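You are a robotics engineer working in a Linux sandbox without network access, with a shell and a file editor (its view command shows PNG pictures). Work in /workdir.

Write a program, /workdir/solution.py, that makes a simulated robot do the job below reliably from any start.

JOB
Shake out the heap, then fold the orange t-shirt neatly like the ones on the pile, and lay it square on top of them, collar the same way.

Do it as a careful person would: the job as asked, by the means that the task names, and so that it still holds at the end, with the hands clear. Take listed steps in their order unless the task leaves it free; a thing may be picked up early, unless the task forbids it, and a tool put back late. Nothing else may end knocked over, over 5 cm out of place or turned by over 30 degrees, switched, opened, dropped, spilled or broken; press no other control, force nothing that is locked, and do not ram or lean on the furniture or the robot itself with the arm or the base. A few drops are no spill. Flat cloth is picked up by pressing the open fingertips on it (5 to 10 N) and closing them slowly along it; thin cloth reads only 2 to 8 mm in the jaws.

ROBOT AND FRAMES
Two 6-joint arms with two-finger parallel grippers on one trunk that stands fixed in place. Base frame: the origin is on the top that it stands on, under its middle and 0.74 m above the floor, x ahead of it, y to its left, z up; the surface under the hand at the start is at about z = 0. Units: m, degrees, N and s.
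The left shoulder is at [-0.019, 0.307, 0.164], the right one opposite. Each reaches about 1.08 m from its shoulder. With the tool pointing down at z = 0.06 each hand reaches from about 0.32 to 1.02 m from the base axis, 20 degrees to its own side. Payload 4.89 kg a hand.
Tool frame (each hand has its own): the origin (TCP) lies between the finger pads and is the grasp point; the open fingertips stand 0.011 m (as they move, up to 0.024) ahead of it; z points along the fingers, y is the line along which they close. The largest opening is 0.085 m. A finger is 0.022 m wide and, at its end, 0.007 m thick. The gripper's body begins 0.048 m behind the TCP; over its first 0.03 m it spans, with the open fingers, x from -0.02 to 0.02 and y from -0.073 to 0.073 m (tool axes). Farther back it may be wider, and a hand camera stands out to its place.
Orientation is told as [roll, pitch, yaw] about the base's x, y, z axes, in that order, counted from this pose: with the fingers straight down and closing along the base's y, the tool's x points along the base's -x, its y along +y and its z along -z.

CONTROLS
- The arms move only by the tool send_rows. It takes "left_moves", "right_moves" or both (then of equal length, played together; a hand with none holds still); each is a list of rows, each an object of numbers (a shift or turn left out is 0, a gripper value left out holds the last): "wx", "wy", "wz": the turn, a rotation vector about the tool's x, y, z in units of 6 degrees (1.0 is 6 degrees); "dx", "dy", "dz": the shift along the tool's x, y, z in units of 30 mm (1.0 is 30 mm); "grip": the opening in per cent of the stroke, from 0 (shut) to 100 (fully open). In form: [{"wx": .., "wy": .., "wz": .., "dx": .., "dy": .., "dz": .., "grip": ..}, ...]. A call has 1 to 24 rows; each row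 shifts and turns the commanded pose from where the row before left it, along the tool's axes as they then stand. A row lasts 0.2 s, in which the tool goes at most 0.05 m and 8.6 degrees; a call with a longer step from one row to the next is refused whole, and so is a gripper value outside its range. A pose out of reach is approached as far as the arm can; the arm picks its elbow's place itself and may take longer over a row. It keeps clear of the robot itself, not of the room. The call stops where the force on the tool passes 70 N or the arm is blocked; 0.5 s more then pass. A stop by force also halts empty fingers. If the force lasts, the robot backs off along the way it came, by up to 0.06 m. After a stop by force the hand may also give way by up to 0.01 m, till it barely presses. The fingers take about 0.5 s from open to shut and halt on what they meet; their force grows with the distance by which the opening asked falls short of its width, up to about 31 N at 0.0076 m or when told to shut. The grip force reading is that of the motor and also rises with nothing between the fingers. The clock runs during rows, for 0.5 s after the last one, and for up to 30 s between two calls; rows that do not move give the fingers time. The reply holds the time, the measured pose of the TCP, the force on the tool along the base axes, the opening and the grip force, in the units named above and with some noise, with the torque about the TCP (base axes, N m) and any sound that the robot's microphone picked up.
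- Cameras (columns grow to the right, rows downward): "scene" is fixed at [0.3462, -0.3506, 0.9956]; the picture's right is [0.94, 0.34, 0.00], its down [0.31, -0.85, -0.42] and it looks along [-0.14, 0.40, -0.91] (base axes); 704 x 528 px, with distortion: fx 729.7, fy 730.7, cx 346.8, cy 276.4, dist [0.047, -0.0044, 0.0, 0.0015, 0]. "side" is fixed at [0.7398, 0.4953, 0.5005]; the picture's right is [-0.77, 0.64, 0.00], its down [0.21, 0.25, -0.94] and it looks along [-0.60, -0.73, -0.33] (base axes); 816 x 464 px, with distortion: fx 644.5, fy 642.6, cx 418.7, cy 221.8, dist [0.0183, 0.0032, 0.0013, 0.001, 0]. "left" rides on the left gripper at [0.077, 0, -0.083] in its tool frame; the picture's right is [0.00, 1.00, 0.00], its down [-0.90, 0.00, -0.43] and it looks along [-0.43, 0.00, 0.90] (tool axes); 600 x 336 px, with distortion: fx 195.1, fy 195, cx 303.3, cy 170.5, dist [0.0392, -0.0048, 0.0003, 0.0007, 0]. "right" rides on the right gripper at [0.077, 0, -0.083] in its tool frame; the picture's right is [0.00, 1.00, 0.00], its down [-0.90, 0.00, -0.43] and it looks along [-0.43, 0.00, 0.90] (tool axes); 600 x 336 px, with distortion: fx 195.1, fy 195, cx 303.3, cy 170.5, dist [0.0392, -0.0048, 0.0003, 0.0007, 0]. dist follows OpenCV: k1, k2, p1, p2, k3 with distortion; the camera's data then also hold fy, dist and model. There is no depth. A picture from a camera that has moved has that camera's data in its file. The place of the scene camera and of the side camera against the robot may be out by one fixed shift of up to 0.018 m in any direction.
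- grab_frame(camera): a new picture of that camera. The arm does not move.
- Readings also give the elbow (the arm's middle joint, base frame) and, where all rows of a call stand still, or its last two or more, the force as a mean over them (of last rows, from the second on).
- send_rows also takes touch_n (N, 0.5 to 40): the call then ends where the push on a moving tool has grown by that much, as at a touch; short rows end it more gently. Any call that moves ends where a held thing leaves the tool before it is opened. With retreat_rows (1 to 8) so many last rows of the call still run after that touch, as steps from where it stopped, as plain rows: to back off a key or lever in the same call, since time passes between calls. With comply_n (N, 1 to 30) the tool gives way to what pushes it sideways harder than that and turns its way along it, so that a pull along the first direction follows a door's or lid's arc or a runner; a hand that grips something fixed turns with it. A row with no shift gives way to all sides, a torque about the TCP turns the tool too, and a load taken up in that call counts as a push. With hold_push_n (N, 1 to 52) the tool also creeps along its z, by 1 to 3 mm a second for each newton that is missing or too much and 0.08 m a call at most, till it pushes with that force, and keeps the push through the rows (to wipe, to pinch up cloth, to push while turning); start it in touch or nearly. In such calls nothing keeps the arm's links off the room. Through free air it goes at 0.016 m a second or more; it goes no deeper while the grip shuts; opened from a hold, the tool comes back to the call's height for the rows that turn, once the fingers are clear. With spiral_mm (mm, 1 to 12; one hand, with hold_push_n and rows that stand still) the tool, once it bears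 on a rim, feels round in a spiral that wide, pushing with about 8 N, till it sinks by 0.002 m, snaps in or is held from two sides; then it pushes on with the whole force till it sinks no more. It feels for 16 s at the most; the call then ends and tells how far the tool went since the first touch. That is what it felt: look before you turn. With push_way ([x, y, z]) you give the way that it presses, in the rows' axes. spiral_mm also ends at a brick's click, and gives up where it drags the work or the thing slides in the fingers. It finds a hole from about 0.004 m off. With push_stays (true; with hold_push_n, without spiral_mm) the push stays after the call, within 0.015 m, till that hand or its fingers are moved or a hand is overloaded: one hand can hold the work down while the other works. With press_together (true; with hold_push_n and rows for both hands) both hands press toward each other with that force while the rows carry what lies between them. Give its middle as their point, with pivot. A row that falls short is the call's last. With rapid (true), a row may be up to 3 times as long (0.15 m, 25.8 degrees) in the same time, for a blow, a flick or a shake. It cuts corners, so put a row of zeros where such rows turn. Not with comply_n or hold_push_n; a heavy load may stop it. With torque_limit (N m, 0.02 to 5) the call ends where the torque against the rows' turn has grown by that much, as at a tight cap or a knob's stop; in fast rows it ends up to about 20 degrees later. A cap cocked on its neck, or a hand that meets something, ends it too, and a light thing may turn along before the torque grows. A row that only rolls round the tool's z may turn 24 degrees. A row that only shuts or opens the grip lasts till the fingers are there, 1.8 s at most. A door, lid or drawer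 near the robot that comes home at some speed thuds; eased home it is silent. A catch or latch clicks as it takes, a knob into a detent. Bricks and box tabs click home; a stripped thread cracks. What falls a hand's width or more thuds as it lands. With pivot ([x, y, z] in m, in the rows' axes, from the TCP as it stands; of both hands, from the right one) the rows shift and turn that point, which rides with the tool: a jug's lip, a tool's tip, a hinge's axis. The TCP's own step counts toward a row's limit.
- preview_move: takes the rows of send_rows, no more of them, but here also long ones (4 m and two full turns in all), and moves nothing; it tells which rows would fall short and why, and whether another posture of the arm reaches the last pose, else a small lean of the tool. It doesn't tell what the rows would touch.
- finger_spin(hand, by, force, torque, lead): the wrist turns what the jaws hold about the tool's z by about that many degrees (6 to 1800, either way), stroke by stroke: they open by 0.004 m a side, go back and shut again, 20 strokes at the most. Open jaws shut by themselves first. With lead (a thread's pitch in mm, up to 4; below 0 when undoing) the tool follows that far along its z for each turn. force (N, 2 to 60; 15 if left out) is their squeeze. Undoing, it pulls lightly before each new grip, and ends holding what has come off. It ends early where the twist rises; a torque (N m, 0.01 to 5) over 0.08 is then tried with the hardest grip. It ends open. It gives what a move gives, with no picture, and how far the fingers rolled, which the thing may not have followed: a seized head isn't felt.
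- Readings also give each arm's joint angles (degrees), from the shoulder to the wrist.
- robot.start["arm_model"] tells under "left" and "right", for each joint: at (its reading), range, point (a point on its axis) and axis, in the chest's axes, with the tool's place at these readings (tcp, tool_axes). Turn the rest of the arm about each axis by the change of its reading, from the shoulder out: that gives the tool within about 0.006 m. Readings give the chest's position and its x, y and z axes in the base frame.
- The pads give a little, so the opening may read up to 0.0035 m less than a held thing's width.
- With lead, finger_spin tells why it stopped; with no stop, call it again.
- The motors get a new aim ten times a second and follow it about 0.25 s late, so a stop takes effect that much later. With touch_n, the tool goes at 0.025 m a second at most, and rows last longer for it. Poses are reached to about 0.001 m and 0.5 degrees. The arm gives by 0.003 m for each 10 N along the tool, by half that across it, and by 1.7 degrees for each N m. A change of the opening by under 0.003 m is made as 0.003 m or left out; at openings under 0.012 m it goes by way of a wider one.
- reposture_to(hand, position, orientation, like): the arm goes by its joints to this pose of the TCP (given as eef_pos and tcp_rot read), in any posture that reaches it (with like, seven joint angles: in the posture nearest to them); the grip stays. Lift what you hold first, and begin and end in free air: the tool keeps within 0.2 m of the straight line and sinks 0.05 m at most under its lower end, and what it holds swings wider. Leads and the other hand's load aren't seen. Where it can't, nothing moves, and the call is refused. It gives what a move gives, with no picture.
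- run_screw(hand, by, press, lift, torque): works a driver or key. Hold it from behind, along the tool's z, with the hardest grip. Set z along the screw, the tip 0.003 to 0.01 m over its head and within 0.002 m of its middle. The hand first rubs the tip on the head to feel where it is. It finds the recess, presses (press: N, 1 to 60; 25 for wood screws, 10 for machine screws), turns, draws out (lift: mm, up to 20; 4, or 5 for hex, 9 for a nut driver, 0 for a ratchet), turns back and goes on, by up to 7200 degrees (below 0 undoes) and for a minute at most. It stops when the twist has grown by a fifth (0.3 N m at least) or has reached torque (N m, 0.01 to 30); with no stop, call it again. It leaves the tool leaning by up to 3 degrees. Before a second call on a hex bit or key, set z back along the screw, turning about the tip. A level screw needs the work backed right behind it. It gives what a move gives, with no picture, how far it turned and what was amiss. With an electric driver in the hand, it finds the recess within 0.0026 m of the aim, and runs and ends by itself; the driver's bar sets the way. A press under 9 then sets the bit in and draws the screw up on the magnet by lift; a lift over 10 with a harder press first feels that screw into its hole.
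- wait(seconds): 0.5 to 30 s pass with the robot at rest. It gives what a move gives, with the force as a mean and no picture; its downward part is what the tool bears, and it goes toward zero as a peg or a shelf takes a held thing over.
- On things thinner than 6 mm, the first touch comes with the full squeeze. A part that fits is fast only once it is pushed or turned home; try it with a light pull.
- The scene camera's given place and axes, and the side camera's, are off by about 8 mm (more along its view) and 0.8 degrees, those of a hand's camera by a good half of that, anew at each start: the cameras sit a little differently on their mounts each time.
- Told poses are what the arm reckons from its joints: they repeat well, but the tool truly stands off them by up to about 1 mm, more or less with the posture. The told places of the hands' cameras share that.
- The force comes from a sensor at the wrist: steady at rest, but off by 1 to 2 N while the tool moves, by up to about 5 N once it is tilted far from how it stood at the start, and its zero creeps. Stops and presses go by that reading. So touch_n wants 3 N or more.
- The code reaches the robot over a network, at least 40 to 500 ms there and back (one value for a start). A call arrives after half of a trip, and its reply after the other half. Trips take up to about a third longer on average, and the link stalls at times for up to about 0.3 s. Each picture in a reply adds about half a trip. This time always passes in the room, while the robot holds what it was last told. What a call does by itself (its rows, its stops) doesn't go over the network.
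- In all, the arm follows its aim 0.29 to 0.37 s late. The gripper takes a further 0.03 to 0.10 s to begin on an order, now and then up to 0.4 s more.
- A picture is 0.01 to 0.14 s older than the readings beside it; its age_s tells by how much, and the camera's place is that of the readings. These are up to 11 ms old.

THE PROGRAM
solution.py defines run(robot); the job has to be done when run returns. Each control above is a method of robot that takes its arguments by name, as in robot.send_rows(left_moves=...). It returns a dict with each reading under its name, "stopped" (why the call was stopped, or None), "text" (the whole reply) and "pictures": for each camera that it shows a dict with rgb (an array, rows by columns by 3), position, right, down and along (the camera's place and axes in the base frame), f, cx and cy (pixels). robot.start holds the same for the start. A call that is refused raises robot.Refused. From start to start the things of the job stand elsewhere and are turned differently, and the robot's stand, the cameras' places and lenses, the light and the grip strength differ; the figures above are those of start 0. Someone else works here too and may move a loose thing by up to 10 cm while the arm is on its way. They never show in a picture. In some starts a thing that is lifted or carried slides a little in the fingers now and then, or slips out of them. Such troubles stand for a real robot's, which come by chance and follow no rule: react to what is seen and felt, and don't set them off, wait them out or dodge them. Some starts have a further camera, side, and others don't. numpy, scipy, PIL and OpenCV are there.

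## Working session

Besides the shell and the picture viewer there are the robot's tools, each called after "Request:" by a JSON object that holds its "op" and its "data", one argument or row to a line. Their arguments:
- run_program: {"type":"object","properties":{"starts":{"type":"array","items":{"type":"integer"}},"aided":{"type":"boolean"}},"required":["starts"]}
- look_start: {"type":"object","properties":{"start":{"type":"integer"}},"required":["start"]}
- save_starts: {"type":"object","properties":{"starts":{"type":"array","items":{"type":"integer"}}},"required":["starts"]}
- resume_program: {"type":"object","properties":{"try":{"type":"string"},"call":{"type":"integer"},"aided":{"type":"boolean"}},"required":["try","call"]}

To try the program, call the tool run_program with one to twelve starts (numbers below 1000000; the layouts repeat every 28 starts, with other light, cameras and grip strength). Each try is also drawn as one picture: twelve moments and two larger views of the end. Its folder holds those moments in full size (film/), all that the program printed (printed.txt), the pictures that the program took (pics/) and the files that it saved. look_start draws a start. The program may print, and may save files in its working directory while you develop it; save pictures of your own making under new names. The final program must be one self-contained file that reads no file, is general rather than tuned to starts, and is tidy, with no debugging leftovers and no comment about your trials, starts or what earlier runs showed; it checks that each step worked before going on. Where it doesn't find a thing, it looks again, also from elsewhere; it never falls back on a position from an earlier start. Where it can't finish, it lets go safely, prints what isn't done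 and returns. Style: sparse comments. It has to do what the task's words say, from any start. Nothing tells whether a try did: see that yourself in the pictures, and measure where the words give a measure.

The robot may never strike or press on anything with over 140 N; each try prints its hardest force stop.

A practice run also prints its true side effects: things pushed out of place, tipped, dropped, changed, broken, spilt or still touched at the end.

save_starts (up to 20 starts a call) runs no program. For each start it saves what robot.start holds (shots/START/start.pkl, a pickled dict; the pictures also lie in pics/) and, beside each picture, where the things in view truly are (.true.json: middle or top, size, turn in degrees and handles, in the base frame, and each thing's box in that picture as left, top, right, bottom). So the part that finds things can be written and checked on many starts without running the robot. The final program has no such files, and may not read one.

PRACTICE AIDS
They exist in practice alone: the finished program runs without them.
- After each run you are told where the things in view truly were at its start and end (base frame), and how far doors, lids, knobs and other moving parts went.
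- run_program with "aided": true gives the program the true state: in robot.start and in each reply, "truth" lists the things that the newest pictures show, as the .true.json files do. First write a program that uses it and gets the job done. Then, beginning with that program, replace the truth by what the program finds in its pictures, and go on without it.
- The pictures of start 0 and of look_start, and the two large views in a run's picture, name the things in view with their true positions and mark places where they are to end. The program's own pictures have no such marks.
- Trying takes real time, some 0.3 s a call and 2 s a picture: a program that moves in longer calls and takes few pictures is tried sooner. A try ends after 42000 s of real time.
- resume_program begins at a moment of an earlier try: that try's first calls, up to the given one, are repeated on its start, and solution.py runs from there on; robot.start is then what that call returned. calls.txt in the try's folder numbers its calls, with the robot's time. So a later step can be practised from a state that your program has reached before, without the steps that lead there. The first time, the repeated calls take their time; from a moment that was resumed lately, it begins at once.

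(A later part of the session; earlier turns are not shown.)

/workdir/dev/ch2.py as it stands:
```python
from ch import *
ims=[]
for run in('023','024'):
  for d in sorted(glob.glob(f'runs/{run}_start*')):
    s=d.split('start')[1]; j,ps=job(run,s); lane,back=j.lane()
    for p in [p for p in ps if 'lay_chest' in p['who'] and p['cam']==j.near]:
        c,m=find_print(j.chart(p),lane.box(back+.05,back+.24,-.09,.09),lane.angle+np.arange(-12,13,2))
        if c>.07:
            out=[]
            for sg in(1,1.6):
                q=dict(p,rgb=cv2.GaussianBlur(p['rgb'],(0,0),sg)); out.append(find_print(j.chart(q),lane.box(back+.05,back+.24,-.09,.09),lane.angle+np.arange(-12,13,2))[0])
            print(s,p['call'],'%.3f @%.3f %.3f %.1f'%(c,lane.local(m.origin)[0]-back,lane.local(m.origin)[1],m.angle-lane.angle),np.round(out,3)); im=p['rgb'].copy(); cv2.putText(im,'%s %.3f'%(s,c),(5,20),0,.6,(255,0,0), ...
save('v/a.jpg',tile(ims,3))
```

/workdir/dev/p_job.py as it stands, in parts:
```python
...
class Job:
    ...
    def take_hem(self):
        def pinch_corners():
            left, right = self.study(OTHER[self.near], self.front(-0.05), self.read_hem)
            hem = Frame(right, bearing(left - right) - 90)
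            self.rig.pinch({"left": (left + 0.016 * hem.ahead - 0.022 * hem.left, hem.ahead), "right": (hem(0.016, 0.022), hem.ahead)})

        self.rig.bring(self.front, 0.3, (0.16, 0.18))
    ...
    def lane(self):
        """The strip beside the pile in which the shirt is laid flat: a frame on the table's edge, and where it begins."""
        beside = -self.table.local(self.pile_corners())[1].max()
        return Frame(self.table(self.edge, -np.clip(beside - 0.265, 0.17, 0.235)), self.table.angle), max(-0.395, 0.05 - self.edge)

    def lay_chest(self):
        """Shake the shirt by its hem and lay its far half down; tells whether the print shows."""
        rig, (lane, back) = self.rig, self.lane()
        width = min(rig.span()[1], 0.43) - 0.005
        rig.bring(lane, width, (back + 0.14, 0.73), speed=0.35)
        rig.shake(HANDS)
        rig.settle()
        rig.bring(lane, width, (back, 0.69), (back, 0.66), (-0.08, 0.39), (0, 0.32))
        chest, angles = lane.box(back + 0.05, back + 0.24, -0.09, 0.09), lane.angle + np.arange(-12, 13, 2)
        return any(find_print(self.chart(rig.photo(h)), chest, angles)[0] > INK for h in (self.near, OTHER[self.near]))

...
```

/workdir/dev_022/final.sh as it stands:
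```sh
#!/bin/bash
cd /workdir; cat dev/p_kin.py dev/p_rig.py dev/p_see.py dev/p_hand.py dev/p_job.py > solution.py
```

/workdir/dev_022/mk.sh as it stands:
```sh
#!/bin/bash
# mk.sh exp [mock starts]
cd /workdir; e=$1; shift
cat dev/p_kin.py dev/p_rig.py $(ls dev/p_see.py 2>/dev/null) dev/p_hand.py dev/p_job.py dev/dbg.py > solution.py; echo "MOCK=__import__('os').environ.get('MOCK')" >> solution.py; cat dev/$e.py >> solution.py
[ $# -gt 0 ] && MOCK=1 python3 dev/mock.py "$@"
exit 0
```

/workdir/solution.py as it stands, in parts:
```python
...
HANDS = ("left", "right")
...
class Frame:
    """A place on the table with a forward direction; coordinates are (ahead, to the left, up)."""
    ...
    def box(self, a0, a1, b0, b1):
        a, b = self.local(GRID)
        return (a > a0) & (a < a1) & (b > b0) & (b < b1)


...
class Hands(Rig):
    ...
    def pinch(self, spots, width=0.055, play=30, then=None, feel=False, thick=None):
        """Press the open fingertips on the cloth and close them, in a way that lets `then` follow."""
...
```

View /workdir/v/a.jpg

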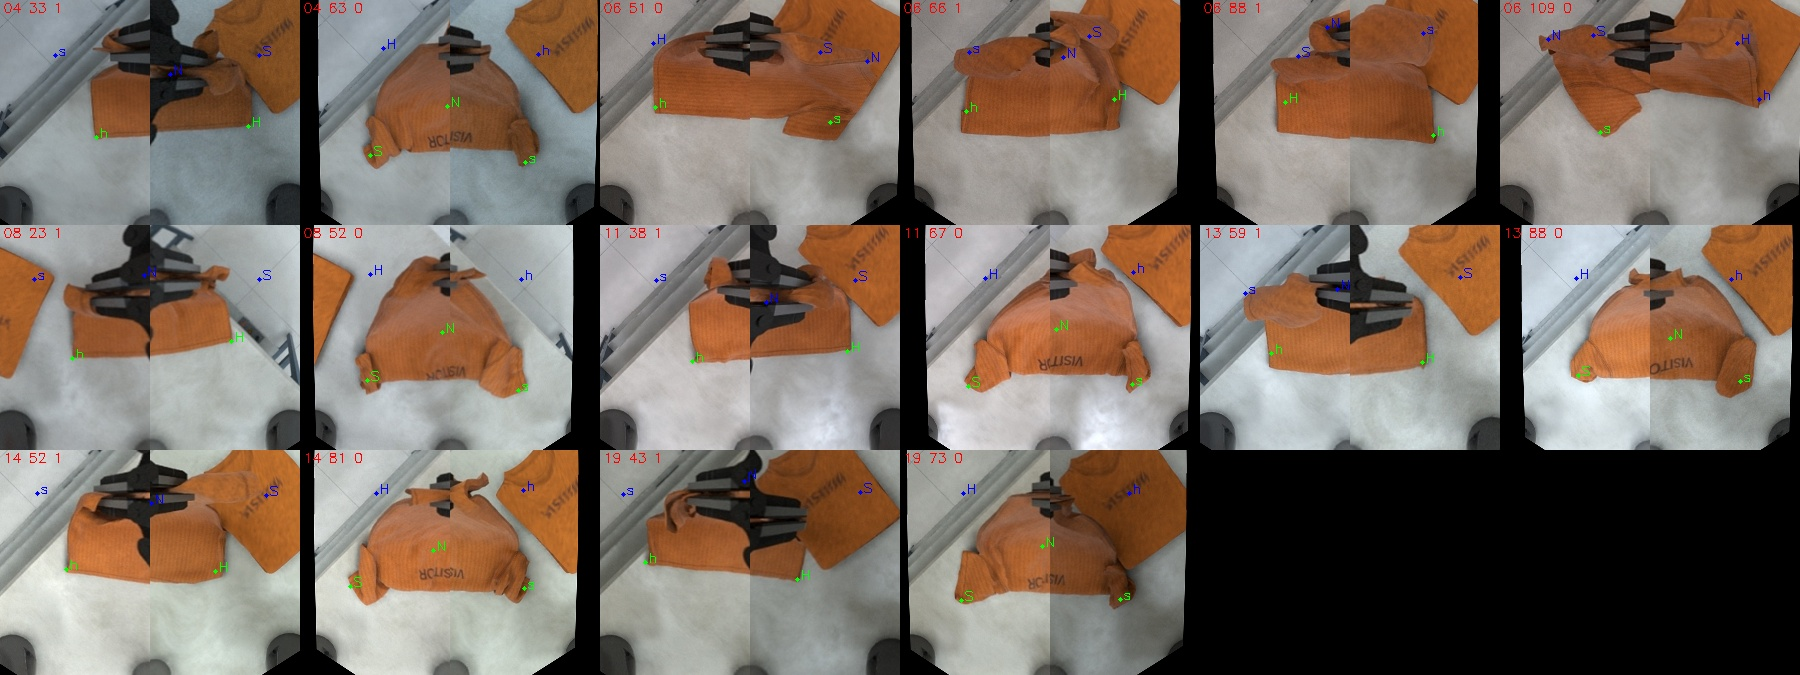

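```bash
cd /workdir && sed -i "s/p\['cam'\]==j.near/p['cam']==('right' if j.side>0 else 'left')/" dev/ch2.py && python3 dev/ch2.py
```

```text
1177 57 0.083 @0.197 0.019 -8.1 [0.082 0.078]
1177 87 0.173 @0.097 0.041 0.8 [0.177 0.172]
1181 38 0.154 @0.136 0.027 -1.3 [0.164 0.159]
1204 68 0.166 @0.186 0.022 1.7 [0.165 0.158]
1208 57 0.159 @0.184 0.003 3.4 [0.158 0.15 ]
1211 72 0.161 @0.199 -0.012 2.1 [0.165 0.159]
1213 93 0.179 @0.181 -0.032 9.7 [0.179 0.171]
1214 86 0.163 @0.216 0.009 -4.4 [0.171 0.163]
1219 78 0.174 @0.173 0.006 2.0 [0.181 0.174]
```

View /workdir/v/a.jpg

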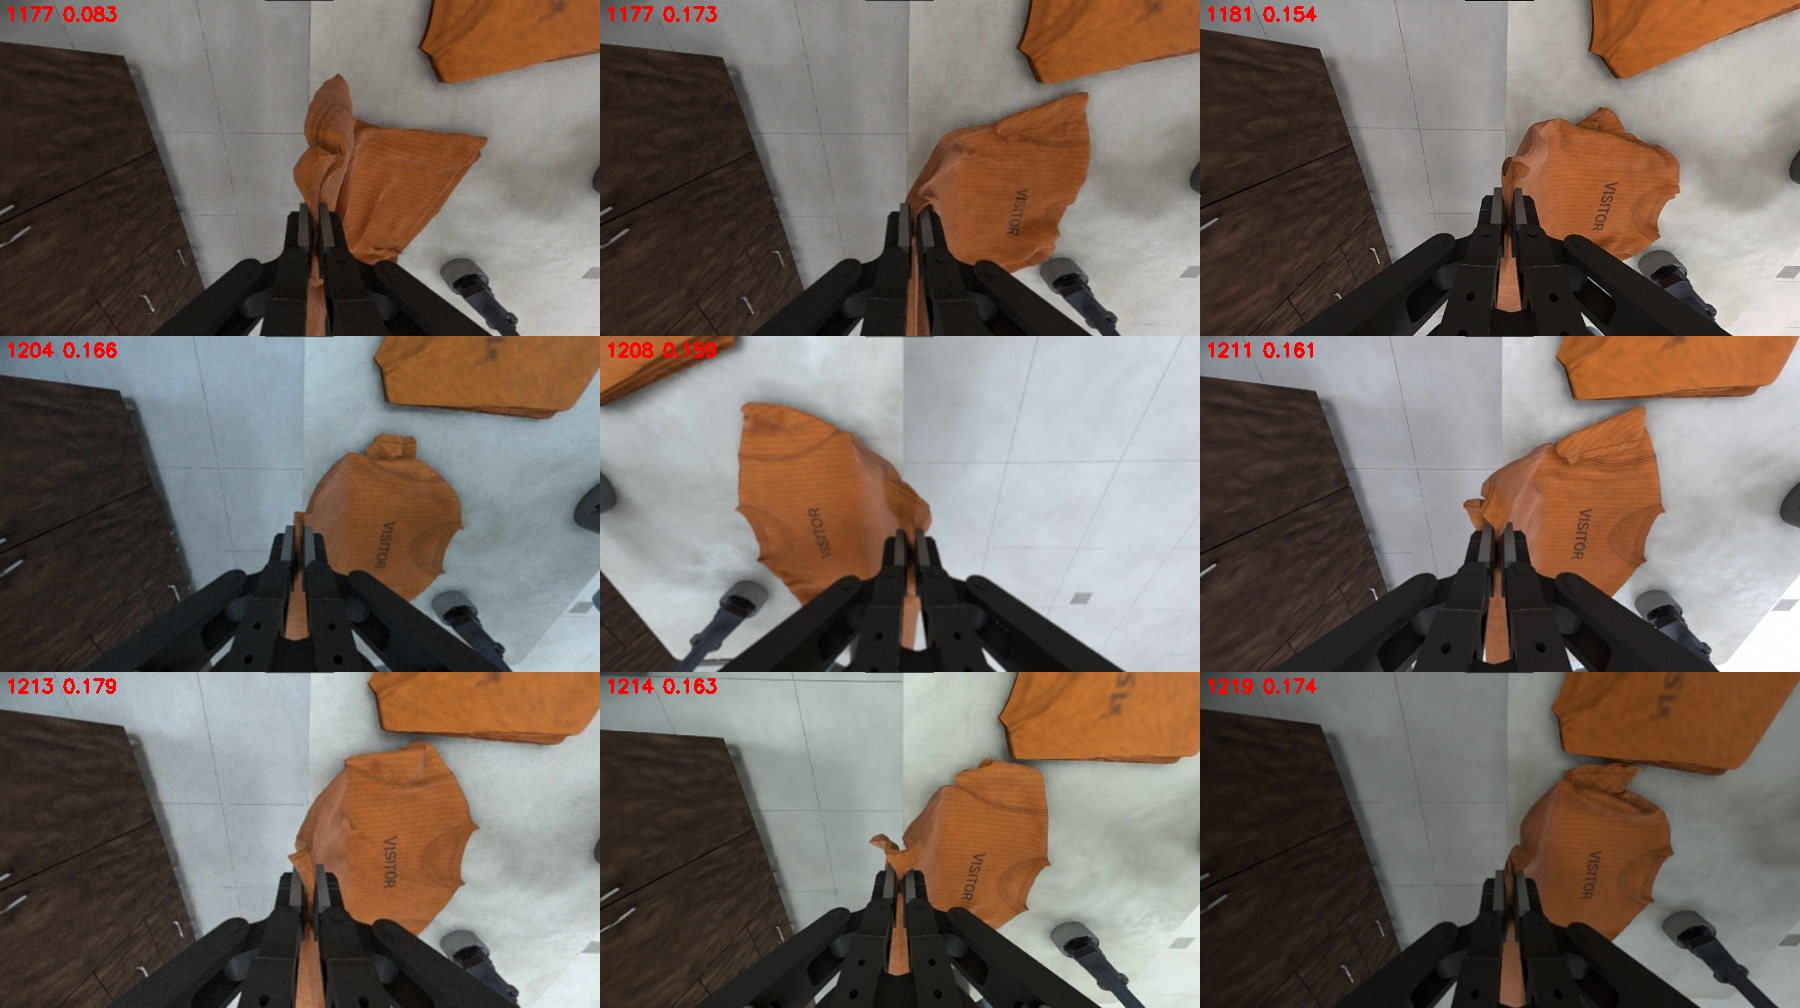

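```bash
cd /workdir && sed -i "s/back+.05,back+.24/back+.05,back+.26/g; s/np.arange(-12,13,2)/np.arange(-14,15,2)/g; s/if c>.07/if c>.04/" dev/ch2.py && python3 dev/ch2.py; python3 - <<'EOF'
p='dev/p_job.py'; s=open(p).read()
s=s.replace("lane.box(back + 0.05, back + 0.24, -0.09, 0.09), lane.angle + np.arange(-12, 13, 2)","lane.box(back + 0.05, back + 0.26, -0.09, 0.09), lane.angle + np.arange(-14, 15, 2)")
s=s.replace('''            self.rig.pinch({"left": (left + 0.016 * hem.ahead - 0.022 * hem.left, hem.ahead), "right": (hem(0.016, 0.022), hem.ahead)})
''','''            spots = {"left": Frame(left, hem.angle)(0.016, -0.022), "right": hem(0.016, 0.022)}
            self.rig.pinch({h: (spots[h], hem.ahead) for h in HANDS})
''')
open(p,'w').write(s)
EOF
dev/mk.sh d2; for L in 4 3; do (FAULT=quiet MOCK=5 python3 dev/mock.py $L | tail -1) & done; wait; dev/final.sh; awk 'length>132' solution.py; python3 -c "import solution"; cp solution.py dev/sol_025.py
```

```text
1176 45 0.040 @0.043 -0.065 1.8 [0.04 0.04]
1176 78 0.053 @0.234 -0.060 7.3 [0.051 0.049]
1177 39 0.054 @0.262 0.058 -1.1 [0.053 0.052]
1177 57 0.083 @0.197 0.019 -9.2 [0.082 0.079]
1177 87 0.173 @0.097 0.041 0.8 [0.177 0.172]
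1178 18 0.046 @0.253 -0.016 10.7 [0.047 0.048]
1181 38 0.154 @0.136 0.027 -1.3 [0.164 0.159]
1204 68 0.166 @0.186 0.022 1.7 [0.165 0.158]
1206 93 0.056 @0.104 0.085 -1.8 [0.053 0.05 ]
1208 57 0.159 @0.184 0.003 3.4 [0.158 0.15 ]
1211 72 0.161 @0.199 -0.012 2.1 [0.165 0.159]
1213 93 0.179 @0.181 -0.032 10.7 [0.179 0.171]
1214 86 0.163 @0.216 0.009 -4.4 [0.171 0.163]
1219 55 0.050 @0.263 0.088 -5.7 [0.047 0.044]
1219 78 0.174 @0.173 0.006 2.0 [0.181 0.174]
3 t=388 lowest next next hands next next hem hands ok
4 t=383 lowest next next hands next next hem hands ok
            count = 1 + int(max(np.linalg.norm(goal[h][0] - here[h][0]) / 0.03 + turn_between(goal[h][1], here[h][1]) / 8 for h in goal))
            for flip, yaw, tilt in itertools.product((90, -90), (0, -play / 2, play / 2, -play, play), (0, -12, 12, -24, 24, -36, 36)):
            return {h: within_reach(h, ahead + over[h] * (1 - t), height + (hang + over[h]) * (1 - t), drift * (t - 1)) for h in HANDS}
            rig.carry(outward(0.21), *([outward(short)] if short > 0.004 else []), outward(0), speed=max(0.16, 7 * short), square=False)
```

Request:
{"op": "run_program", "data": {
  "starts": [2100,2102,2103,2104,2106,2110,2112,2115,2117,2120,2123,2126]
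}}

```text
start 2100: the program ran to its end; ended at 225 s after 74 calls; force stops 0; side effects: none; picture: runs/025_start2100/film.png
truly, at the start (base frame, m): orange t-shirt middle [0.22, -0.123, 0.044], its own corners (two of the hem, then the upper outer ends) [[0.28, -0.051, 0.004], [0.225, -0.144, 0.002], [0.188, 0.022, 0.012], [0.311, -0.116, 0.001]], the middle of its top edge [0.12, -0.178, 0.005], 12% lying open; folded orange t-shirt middle [0.578, -0.368, 0.029], turned -49.0 degrees; folded orange t-shirt middle [0.583, -0.366, 0.009], turned -52.0 degrees
truly, at the end (base frame, m): orange t-shirt middle [0.555, -0.378, 0.051], its own corners (two of the hem, then the upper outer ends) [[0.629, -0.238, 0.042], [0.656, -0.323, 0.041], [0.57, -0.317, 0.04], [0.543, -0.252, 0.049]], the middle of its top edge [0.69, -0.259, 0.041], 31% lying open; folded orange t-shirt middle [0.578, -0.368, 0.029], turned -49.0 degrees; folded orange t-shirt middle [0.583, -0.366, 0.009], turned -52.0 degrees

start 2102: the program ran to its end; ended at 270 s after 85 calls; force stops 0; side effects: none; picture: runs/025_start2102/film.png
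truly, at the start (base frame, m): orange t-shirt middle [0.22, -0.052, 0.044], its own corners (two of the hem, then the upper outer ends) [[0.28, 0.02, 0.004], [0.225, -0.073, 0.002], [0.188, 0.093, 0.012], [0.311, -0.046, 0.001]], the middle of its top edge [0.12, -0.108, 0.005], 12% lying open; folded orange t-shirt middle [0.589, -0.248, 0.029], turned -30.0 degrees; folded orange t-shirt middle [0.585, -0.243, 0.009], turned -32.0 degrees
truly, at the end (base frame, m): orange t-shirt middle [0.573, -0.267, 0.05], its own corners (two of the hem, then the upper outer ends) [[0.637, -0.142, 0.041], [0.682, -0.171, 0.041], [0.532, -0.225, 0.04], [0.623, -0.228, 0.047]], the middle of its top edge [0.675, -0.117, 0.041], 29% lying open; folded orange t-shirt middle [0.589, -0.248, 0.029], turned -30.0 degrees; folded orange t-shirt middle [0.585, -0.243, 0.009], turned -32.0 degrees

start 2103: the program ran to its end; ended at 256 s after 84 calls; force stops 0; side effects: none; picture: runs/025_start2103/film.png
truly, at the start (base frame, m): orange t-shirt middle [0.22, -0.052, 0.044], its own corners (two of the hem, then the upper outer ends) [[0.28, 0.02, 0.004], [0.225, -0.073, 0.002], [0.188, 0.093, 0.012], [0.311, -0.046, 0.001]], the middle of its top edge [0.12, -0.108, 0.005], 12% lying open; folded orange t-shirt middle [0.565, -0.341, 0.029], turned -45.0 degrees; folded orange t-shirt middle [0.567, -0.335, 0.009], turned -47.0 degrees
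truly, at the end (base frame, m): orange t-shirt middle [0.545, -0.354, 0.049], its own corners (two of the hem, then the upper outer ends) [[0.624, -0.249, 0.043], [0.67, -0.3, 0.041], [0.535, -0.294, 0.04], [0.613, -0.337, 0.051]], the middle of its top edge [0.678, -0.22, 0.041], 30% lying open; folded orange t-shirt middle [0.565, -0.341, 0.029], turned -45.0 degrees; folded orange t-shirt middle [0.567, -0.335, 0.009], turned -47.0 degrees

start 2104: the program ran to its end; ended at 860 s after 305 calls; force stops 0; side effects: none; picture: runs/025_start2104/film.png
truly, at the start (base frame, m): orange t-shirt middle [0.194, 0.149, 0.044], its own corners (two of the hem, then the upper outer ends) [[0.122, 0.21, 0.004], [0.215, 0.155, 0.002], [0.048, 0.117, 0.012], [0.187, 0.24, 0.001]], the middle of its top edge [0.249, 0.049, 0.005], 12% lying open; folded orange t-shirt middle [0.441, 0.491, 0.029], turned 67.0 degrees; folded orange t-shirt middle [0.442, 0.491, 0.009], turned 64.0 degrees
truly, at the end (base frame, m): orange t-shirt middle [0.463, 0.474, 0.053], its own corners (two of the hem, then the upper outer ends) [[0.313, 0.488, 0.04], [0.354, 0.526, 0.041], [0.434, 0.412, 0.04], [0.419, 0.546, 0.049]], the middle of its top edge [0.317, 0.559, 0.041], 26% lying open; folded orange t-shirt middle [0.441, 0.491, 0.029], turned 67.0 degrees; folded orange t-shirt middle [0.442, 0.491, 0.009], turned 64.0 degrees
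Starting over: the shirt does not lie neat and square on the pile
Starting over: the shirt did not open out
Starting over: the shirt did not open out

start 2106: the program ran to its end; ended at 220 s after 73 calls; force stops 0; side effects: none; picture: runs/025_start2106/film.png
truly, at the start (base frame, m): orange t-shirt middle [0.22, -0.123, 0.044], its own corners (two of the hem, then the upper outer ends) [[0.28, -0.051, 0.004], [0.225, -0.144, 0.002], [0.188, 0.022, 0.012], [0.311, -0.116, 0.001]], the middle of its top edge [0.12, -0.178, 0.005], 12% lying open; folded orange t-shirt middle [0.549, -0.305, 0.029], turned -55.0 degrees; folded orange t-shirt middle [0.55, -0.301, 0.009], turned -57.0 degrees
truly, at the end (base frame, m): orange t-shirt middle [0.532, -0.319, 0.051], its own corners (two of the hem, then the upper outer ends) [[0.622, -0.228, 0.044], [0.658, -0.276, 0.041], [0.535, -0.257, 0.04], [0.57, -0.316, 0.057]], the middle of its top edge [0.682, -0.208, 0.041], 30% lying open; folded orange t-shirt middle [0.549, -0.305, 0.029], turned -55.0 degrees; folded orange t-shirt middle [0.55, -0.301, 0.009], turned -57.0 degrees

start 2110: the program ran to its end; ended at 272 s after 85 calls; force stops 0; side effects: none; picture: runs/025_start2110/film.png
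truly, at the start (base frame, m): orange t-shirt middle [0.22, -0.052, 0.044], its own corners (two of the hem, then the upper outer ends) [[0.28, 0.02, 0.004], [0.225, -0.073, 0.002], [0.188, 0.093, 0.012], [0.311, -0.046, 0.001]], the middle of its top edge [0.12, -0.108, 0.005], 12% lying open; folded orange t-shirt middle [0.55, -0.34, 0.029], turned -47.0 degrees; folded orange t-shirt middle [0.552, -0.336, 0.009], turned -49.0 degrees
truly, at the end (base frame, m): orange t-shirt middle [0.532, -0.361, 0.049], its own corners (two of the hem, then the upper outer ends) [[0.617, -0.226, 0.041], [0.637, -0.305, 0.041], [0.519, -0.299, 0.04], [0.612, -0.354, 0.05]], the middle of its top edge [0.674, -0.24, 0.041], 30% lying open; folded orange t-shirt middle [0.55, -0.34, 0.029], turned -47.0 degrees; folded orange t-shirt middle [0.552, -0.336, 0.009], turned -49.0 degrees

start 2112: the program ran to its end; ended at 220 s after 73 calls; force stops 0; side effects: none; picture: runs/025_start2112/film.png
truly, at the start (base frame, m): orange t-shirt middle [0.22, -0.123, 0.044], its own corners (two of the hem, then the upper outer ends) [[0.28, -0.051, 0.004], [0.225, -0.144, 0.002], [0.188, 0.022, 0.012], [0.311, -0.116, 0.001]], the middle of its top edge [0.12, -0.178, 0.005], 12% lying open; folded orange t-shirt middle [0.548, -0.371, 0.029], turned -23.0 degrees; folded orange t-shirt middle [0.548, -0.373, 0.009], turned -25.0 degrees
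truly, at the end (base frame, m): orange t-shirt middle [0.538, -0.386, 0.05], its own corners (two of the hem, then the upper outer ends) [[0.566, -0.24, 0.041], [0.621, -0.284, 0.041], [0.504, -0.317, 0.04], [0.593, -0.364, 0.059]], the middle of its top edge [0.606, -0.221, 0.041], 29% lying open; folded orange t-shirt middle [0.548, -0.371, 0.029], turned -23.0 degrees; folded orange t-shirt middle [0.548, -0.373, 0.009], turned -25.0 degrees

start 2115: the program ran to its end; ended at 265 s after 84 calls; force stops 0; side effects: none; picture: runs/025_start2115/film.png
truly, at the start (base frame, m): orange t-shirt middle [0.22, -0.052, 0.044], its own corners (two of the hem, then the upper outer ends) [[0.28, 0.02, 0.004], [0.225, -0.073, 0.002], [0.188, 0.093, 0.012], [0.311, -0.046, 0.001]], the middle of its top edge [0.12, -0.108, 0.005], 12% lying open; folded orange t-shirt middle [0.573, -0.236, 0.029], turned -52.0 degrees; folded orange t-shirt middle [0.576, -0.233, 0.009], turned -55.0 degrees
truly, at the end (base frame, m): orange t-shirt middle [0.553, -0.249, 0.05], its own corners (two of the hem, then the upper outer ends) [[0.653, -0.151, 0.04], [0.689, -0.199, 0.041], [0.552, -0.212, 0.04], [0.62, -0.218, 0.053]], the middle of its top edge [0.691, -0.14, 0.041], 29% lying open; folded orange t-shirt middle [0.573, -0.236, 0.029], turned -52.0 degrees; folded orange t-shirt middle [0.576, -0.233, 0.009], turned -55.0 degrees

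start 2117: the program ran to its end; ended at 221 s after 74 calls; force stops 0; side effects: none; picture: runs/025_start2117/film.png
truly, at the start (base frame, m): orange t-shirt middle [0.22, -0.123, 0.044], its own corners (two of the hem, then the upper outer ends) [[0.28, -0.051, 0.004], [0.225, -0.144, 0.002], [0.188, 0.022, 0.012], [0.311, -0.116, 0.001]], the middle of its top edge [0.12, -0.178, 0.005], 12% lying open; folded orange t-shirt middle [0.555, -0.355, 0.029], turned -26.0 degrees; folded orange t-shirt middle [0.553, -0.354, 0.009], turned -28.0 degrees
truly, at the end (base frame, m): orange t-shirt middle [0.544, -0.382, 0.05], its own corners (two of the hem, then the upper outer ends) [[0.573, -0.223, 0.041], [0.628, -0.294, 0.041], [0.513, -0.334, 0.04], [0.615, -0.357, 0.049]], the middle of its top edge [0.624, -0.221, 0.043], 30% lying open; folded orange t-shirt middle [0.555, -0.355, 0.029], turned -26.0 degrees; folded orange t-shirt middle [0.553, -0.354, 0.009], turned -28.0 degrees

start 2120: the program ran to its end; ended at 213 s after 74 calls; force stops 0; side effects: none; picture: runs/025_start2120/film.png
truly, at the start (base frame, m): orange t-shirt middle [0.22, -0.123, 0.044], its own corners (two of the hem, then the upper outer ends) [[0.28, -0.051, 0.004], [0.225, -0.144, 0.002], [0.188, 0.022, 0.012], [0.311, -0.116, 0.001]], the middle of its top edge [0.12, -0.178, 0.005], 12% lying open; folded orange t-shirt middle [0.58, -0.344, 0.029], turned -32.0 degrees; folded orange t-shirt middle [0.574, -0.336, 0.009], turned -35.0 degrees
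truly, at the end (base frame, m): orange t-shirt middle [0.565, -0.364, 0.05], its own corners (two of the hem, then the upper outer ends) [[0.613, -0.225, 0.041], [0.654, -0.275, 0.041], [0.538, -0.3, 0.04], [0.634, -0.337, 0.055]], the middle of its top edge [0.663, -0.214, 0.041], 29% lying open; folded orange t-shirt middle [0.58, -0.344, 0.029], turned -32.0 degrees; folded orange t-shirt middle [0.574, -0.336, 0.009], turned -35.0 degrees

start 2123: the program ran to its end; ended at 221 s after 74 calls; force stops 0; side effects: none; picture: runs/025_start2123/film.png
truly, at the start (base frame, m): orange t-shirt middle [0.22, -0.123, 0.044], its own corners (two of the hem, then the upper outer ends) [[0.28, -0.051, 0.004], [0.225, -0.144, 0.002], [0.188, 0.022, 0.012], [0.311, -0.116, 0.001]], the middle of its top edge [0.12, -0.178, 0.005], 12% lying open; folded orange t-shirt middle [0.574, -0.291, 0.029], turned -50.0 degrees
truly, at the end (base frame, m): orange t-shirt middle [0.556, -0.303, 0.049], its own corners (two of the hem, then the upper outer ends) [[0.644, -0.164, 0.042], [0.663, -0.234, 0.041], [0.561, -0.231, 0.04], [0.61, -0.316, 0.048]], the middle of its top edge [0.693, -0.18, 0.041], 30% lying open; folded orange t-shirt middle [0.574, -0.291, 0.029], turned -50.0 degrees; folded orange t-shirt middle [0.579, -0.289, 0.009], turned -52.0 degrees

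start 2126: the program ran to its end; ended at 287 s after 89 calls; force stops 0; side effects: none; picture: runs/025_start2126/film.png
truly, at the start (base frame, m): orange t-shirt middle [0.22, -0.052, 0.044], its own corners (two of the hem, then the upper outer ends) [[0.28, 0.02, 0.004], [0.225, -0.073, 0.002], [0.188, 0.093, 0.012], [0.311, -0.046, 0.001]], the middle of its top edge [0.12, -0.108, 0.005], 12% lying open; folded orange t-shirt middle [0.578, -0.254, 0.029], turned -33.0 degrees; folded orange t-shirt middle [0.572, -0.246, 0.009], turned -35.0 degrees
truly, at the end (base frame, m): orange t-shirt middle [0.56, -0.275, 0.051], its own corners (two of the hem, then the upper outer ends) [[0.625, -0.132, 0.041], [0.675, -0.201, 0.041], [0.534, -0.232, 0.04], [0.631, -0.252, 0.051]], the middle of its top edge [0.669, -0.132, 0.041], 29% lying open; folded orange t-shirt middle [0.578, -0.254, 0.029], turned -33.0 degrees; folded orange t-shirt middle [0.572, -0.246, 0.009], turned -35.0 degrees
```

```bash
cd /workdir; cmp solution.py dev/sol_025.py && echo same; ls runs/025_start2104 runs/025_start2104/pics | head -20; python3 dev/jd.py 025 2100,2102,2103,2104,2106,2110,2112,2115,2117,2120,2123,2126; cp v/fin.jpg v/fin025.jpg
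```

```text
same
runs/025_start2104:
calls.txt
film
film.png
pics
printed.txt
solution.py

runs/025_start2104/pics:
000_left.json
000_left.png
000_right.json
000_right.png
000_scene.json
000_scene.png
000_side.json
000_side.png
002_left.json
002_left.png
003_right.json
2100 bare pile 0.350 x 0.273 | outline a -0.192..0.167 b -0.146..0.165 | print shift 0.007 0.006 turn 1.4
2102 bare pile 0.347 x 0.270 | outline a -0.181..0.174 b -0.139..0.149 | print shift 0.004 -0.001 turn -4.0
2103 bare pile 0.349 x 0.272 | outline a -0.180..0.179 b -0.138..0.154 | print shift 0.013 0.004 turn 1.3
2104 bare pile 0.350 x 0.274 | outline a -0.179..0.168 b -0.129..0.148 | print shift -0.010 -0.001 turn -5.4
2106 bare pile 0.351 x 0.273 | outline a -0.188..0.174 b -0.152..0.139 | print shift 0.007 -0.003 turn -0.2
2110 bare pile 0.352 x 0.274 | outline a -0.197..0.176 b -0.147..0.145 | print shift 0.005 -0.005 turn -1.5
2112 bare pile 0.357 x 0.279 | outline a -0.182..0.181 b -0.139..0.154 | print shift 0.010 0.002 turn 0.1
2115 bare pile 0.352 x 0.274 | outline a -0.187..0.161 b -0.155..0.156 | print shift -0.005 0.007 turn -1.0
2117 bare pile 0.356 x 0.277 | outline a -0.207..0.163 b -0.143..0.153 | print shift -0.005 0.007 turn -1.9
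2120 bare pile 0.355 x 0.277 | outline a -0.198..0.170 b -0.136..0.154 | print shift 0.006 0.005 turn -3.4
2123 bare pile 0.352 x 0.275 | outline a -0.196..0.169 b -0.139..0.156 | print shift -0.004 0.007 turn 1.5
2126 bare pile 0.356 x 0.278 | outline a -0.200..0.173 b -0.144..0.150 | print shift -0.002 -0.000 turn -3.8
```

View /workdir/v/fin.jpg

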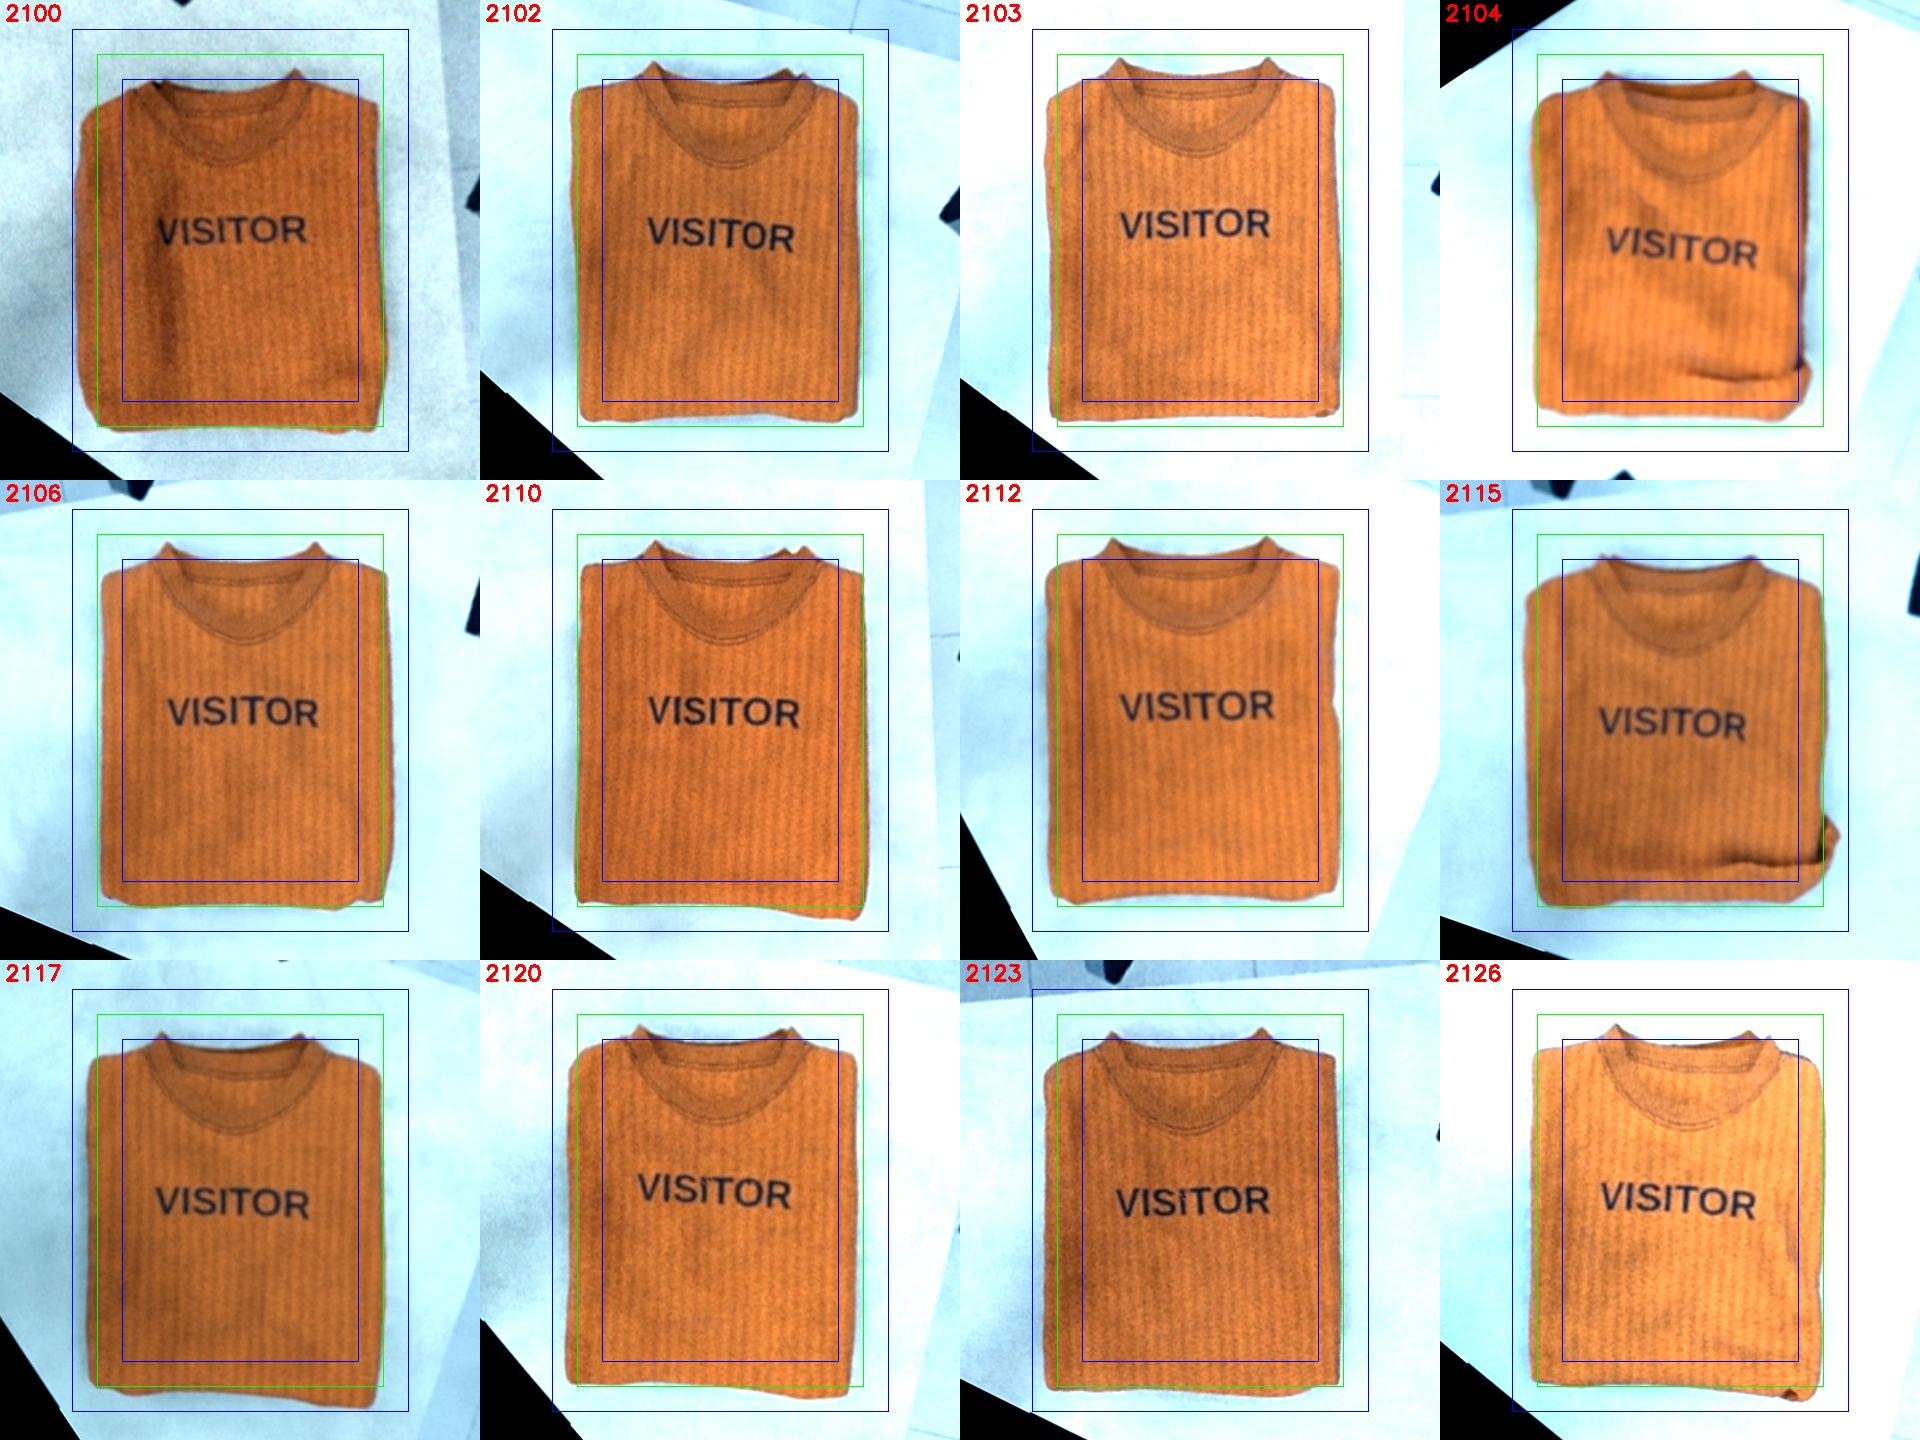

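```bash
cd /workdir; mkdir -p dev_025 && cp dev/p_*.py dev_025/; cat dev/hz.py dev/st.py dev/r2b.py; cat runs/025_start2115/calls.txt | tail -32 | cut -c1-160; ls runs/025_start2115/pics runs/025_start2115/film
```

```text
import sys
from t8 import *
# hz.py run:start,... : zoomed, contrast-raised half folds
ims=[]
for rs in sys.argv[1].split(','):
    run,s=rs.split(':'); d=f'runs/{run}_start{s}'; L=int(s)%28; cam='left' if L==4 else 'right'; sd=-1 if L==4 else 1
    p=loadpic(sorted(glob.glob(d+f'/pics/*_{cam}.png'))[-2])
    f=Frame(at(p['position']),110 if sd>0 else 135); c=Chart(p,.006)
    _,m=find_print(c,f.box(-.25,.25,-.25,.25),f.angle+np.arange(-14,15,2))
    r=.001; a,b=np.meshgrid(np.arange(200,-230,-1)*r,np.arange(320,-320,-1)*r,indexing='ij')
    u,v=project(p,m(a,b,.006)); im=cv2.remap(p['rgb'],u.astype('f4'),v.astype('f4'),cv2.INTER_CUBIC)
    g=cv2.GaussianBlur(im[...,0].astype('f4'),(0,0),2.2); k=np.median(g[250:380,200:440]); im=np.clip((g/k-1)*600+140,0,255).astype(np.uint8); im=np.dstack([im]*3)
    cv2.putText(im,s,(6,20),0,.7,(255,0,0),2); ims.append(im)
save('v/a.jpg',tile(ims,3))
import sys; sys.path.insert(0,'dev')
from t8 import *
from mock import Mock
# st.py run start : the survey's results as code, for resume harnesses
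S={}; exec(open('dev/sol_018.py').read(),S)
s=sys.argv[2]; d=f'runs/{sys.argv[1]}_start{s}'; L=int(s)%28; near='left' if L==4 else 'right'
P={h:[loadpic(f) for f in sorted(glob.glob(d+f'/pics/*_{h}.png'))][1:] for h in HANDS}
m=Mock(L,S); m.grab_frame=lambda camera: {'pictures':{camera:P[camera].pop(0)}}
j=S['Job'](m); j.survey()
F=lambda f:'Frame((%.5f,%.5f),%.3f)'%(*f.origin[:2],f.angle)
print(f"""def restore(job):
    job.edge={j.edge:.4f}; job.side={j.side}; job.near='{j.near}'; job.table=Frame((0,0),{j.table.angle:.2f},job.side); job.middle=job.table(job.edge-.245,-.235); job.rig.rim=job.table.ahead,job.edge
    job.top={j.top:.4f}; job.level=.0395; job.rig.bias[job.near]=np.array({[round(float(x),5) for x in j.rig.bias[near]]}); job.pile={F(j.pile)}; job.size=np.array({[round(float(x),4) for x in j.size]}); job.mark={F(j.mark)}; job.held={j.held}""")
def run(robot):
    import pickle,traceback
    out=_sys.stdout; _sys.stdout=open('log.txt','w')
    spy=Spy(robot); job=Job(spy); rig=job.rig; notes=[]
    restore(job); rig.forget()
    def snap(*cams):
        rig.send()
        for c in cams: spy.grab_frame(camera=c)
    def oblique():
        rig.grip['right']=100.
        for back,height,turn in((.22,.16,0),(.22,.2,0),(.22,.2,-30),(.2,.25,-30),(.2,.25,-60)):
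            pose=rig.view_pose(job.pile(-.15,-.04),job.pile.angle+turn,back,height+.04)
            if rig.joints({'right':pose}):
                rig.travel({'right':pose}); snap('right'); return
    try:
        bench=job.bench(); back,width,hang=Frame(bench.origin,bench.angle+180),.39,HALF_FOLD+.16
        rig.bring(back, width, (-hang - 0.01, hang - 0.01), (-0.22, 0.22), (-0.1, 0.11), (-0.035, 0.025), (-0.012, 0.012), speed=0.2, square=False)
        rig.release(HANDS, 0.04, stroke=0.05 * back.ahead)
        job.stack(bench)
        job.study(job.near,job.pile.origin,lambda p: job.read_top(p,.025)); notes.append(spy.tr['top_z']); oblique()
        for a,b in((-.149,-.108),(-.168,-.118),(-.168,-.08),(-.115,-.118),(-.16,.115)):
            z=rig.touch('right',job.pile(a,b),job.level+.05,job.level,8,width=.013); snap('right'); notes.append((a,b,round(float(z),3),spy.tr['top_z']))
        oblique()
        m=job.study(job.near,job.pile.origin,lambda p: job.read_top(p,.025)); notes+=[spy.tr['top_z'],np.round(job.mark.local(m.origin),3),round(m.angle-job.mark.angle,1)]
    except Exception as e:
        traceback.print_exc(file=_sys.stdout); notes.append('FAILED %r'%e)
    _sys.stdout.close(); _sys.stdout=out; print(notes)
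53 148.0 s send_rows
54 152.1 s send_rows
55 154.3 s send_rows
56 160.0 s send_rows
57 162.1 s send_rows
58 166.2 s send_rows
59 166.5 s grab_frame
60 171.6 s send_rows
61 179.5 s send_rows
62 183.4 s send_rows
63 188.8 s send_rows
64 193.1 s send_rows
65 195.6 s send_rows
66 200.2 s send_rows
67 200.4 s grab_frame
68 206.4 s send_rows
69 206.7 s grab_frame
70 212.3 s send_rows
71 216.0 s send_rows
72 221.0 s send_rows
73 225.5 s send_rows
74 229.6 s send_rows
75 233.6 s send_rows
76 235.3 s send_rows
77 239.7 s send_rows
78 245.0 s send_rows
79 250.2 s send_rows
80 252.2 s send_rows
81 257.6 s send_rows
82 262.9 s send_rows
83 264.5 s send_rows
84 264.8 s grab_frame
runs/025_start2115/film:
00_0s.png
01_22s.png
02_41s.png
03_63s.png
04_83s.png
05_94s.png
06_118s.png
07_137s.png
08_172s.png
09_206s.png
10_234s.png
11_265s.png

runs/025_start2115/pics:
000_left.json
000_left.png
000_right.json
000_right.png
000_scene.json
000_scene.png
000_side.json
000_side.png
002_left.json
002_left.png
003_right.json
003_right.png
006_right.json
006_right.png
008_right.json
008_right.png
011_right.json
011_right.png
016_right.json
016_right.png
019_left.json
019_left.png
029_right.json
029_right.png
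039_left.json
039_left.png
040_right.json
040_right.png
046_right.json
046_right.png
056_left.json
056_left.png
057_right.json
057_right.png
062_left.json
062_left.png
070_right.json
070_right.png
079_right.json
079_right.png
090_right.json
090_right.png
093_right.json
093_right.png
112_right.json
112_right.png
```

```bash
cd /workdir && python3 dev/hz.py 025:2100,025:2102,025:2103,025:2104,025:2106,025:2110,025:2112,025:2115,025:2117,025:2120,025:2123,025:2126; cat dev/show.py; ls runs/025_start2104/film; python3 dev/show.py b 2 1 runs/025_start2115/film/09_206s.png runs/025_start2115/film/10_234s.png runs/025_start2115/film/11_265s.png runs/025_start2115/pics/112_right.png
```

```text
import sys
from u import *
# show.py out ncols scale files...
out,n,sc=sys.argv[1],int(sys.argv[2]),float(sys.argv[3]); ims=[]
for f in sys.argv[4:]:
    im=cv2.imread(f)[...,::-1]; k=sc*336/im.shape[0] if sc>0 else -sc
    im=cv2.resize(im,None,fx=k,fy=k,interpolation=cv2.INTER_AREA if k<1 else cv2.INTER_CUBIC)
    t=f.split('/'); cv2.putText(im,(t[1].split('_')[-1] if len(t)>2 else '')+' '+t[-1][:-4],(4,16),0,.5,(255,255,0),1); ims.append(im)
save('v/'+out+'.jpg',tile(ims,n))
00_0s.png
01_29s.png
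02_75s.png
03_101s.png
04_155s.png
05_196s.png
06_278s.png
07_352s.png
08_491s.png
09_616s.png
10_814s.png
11_860s.png
```

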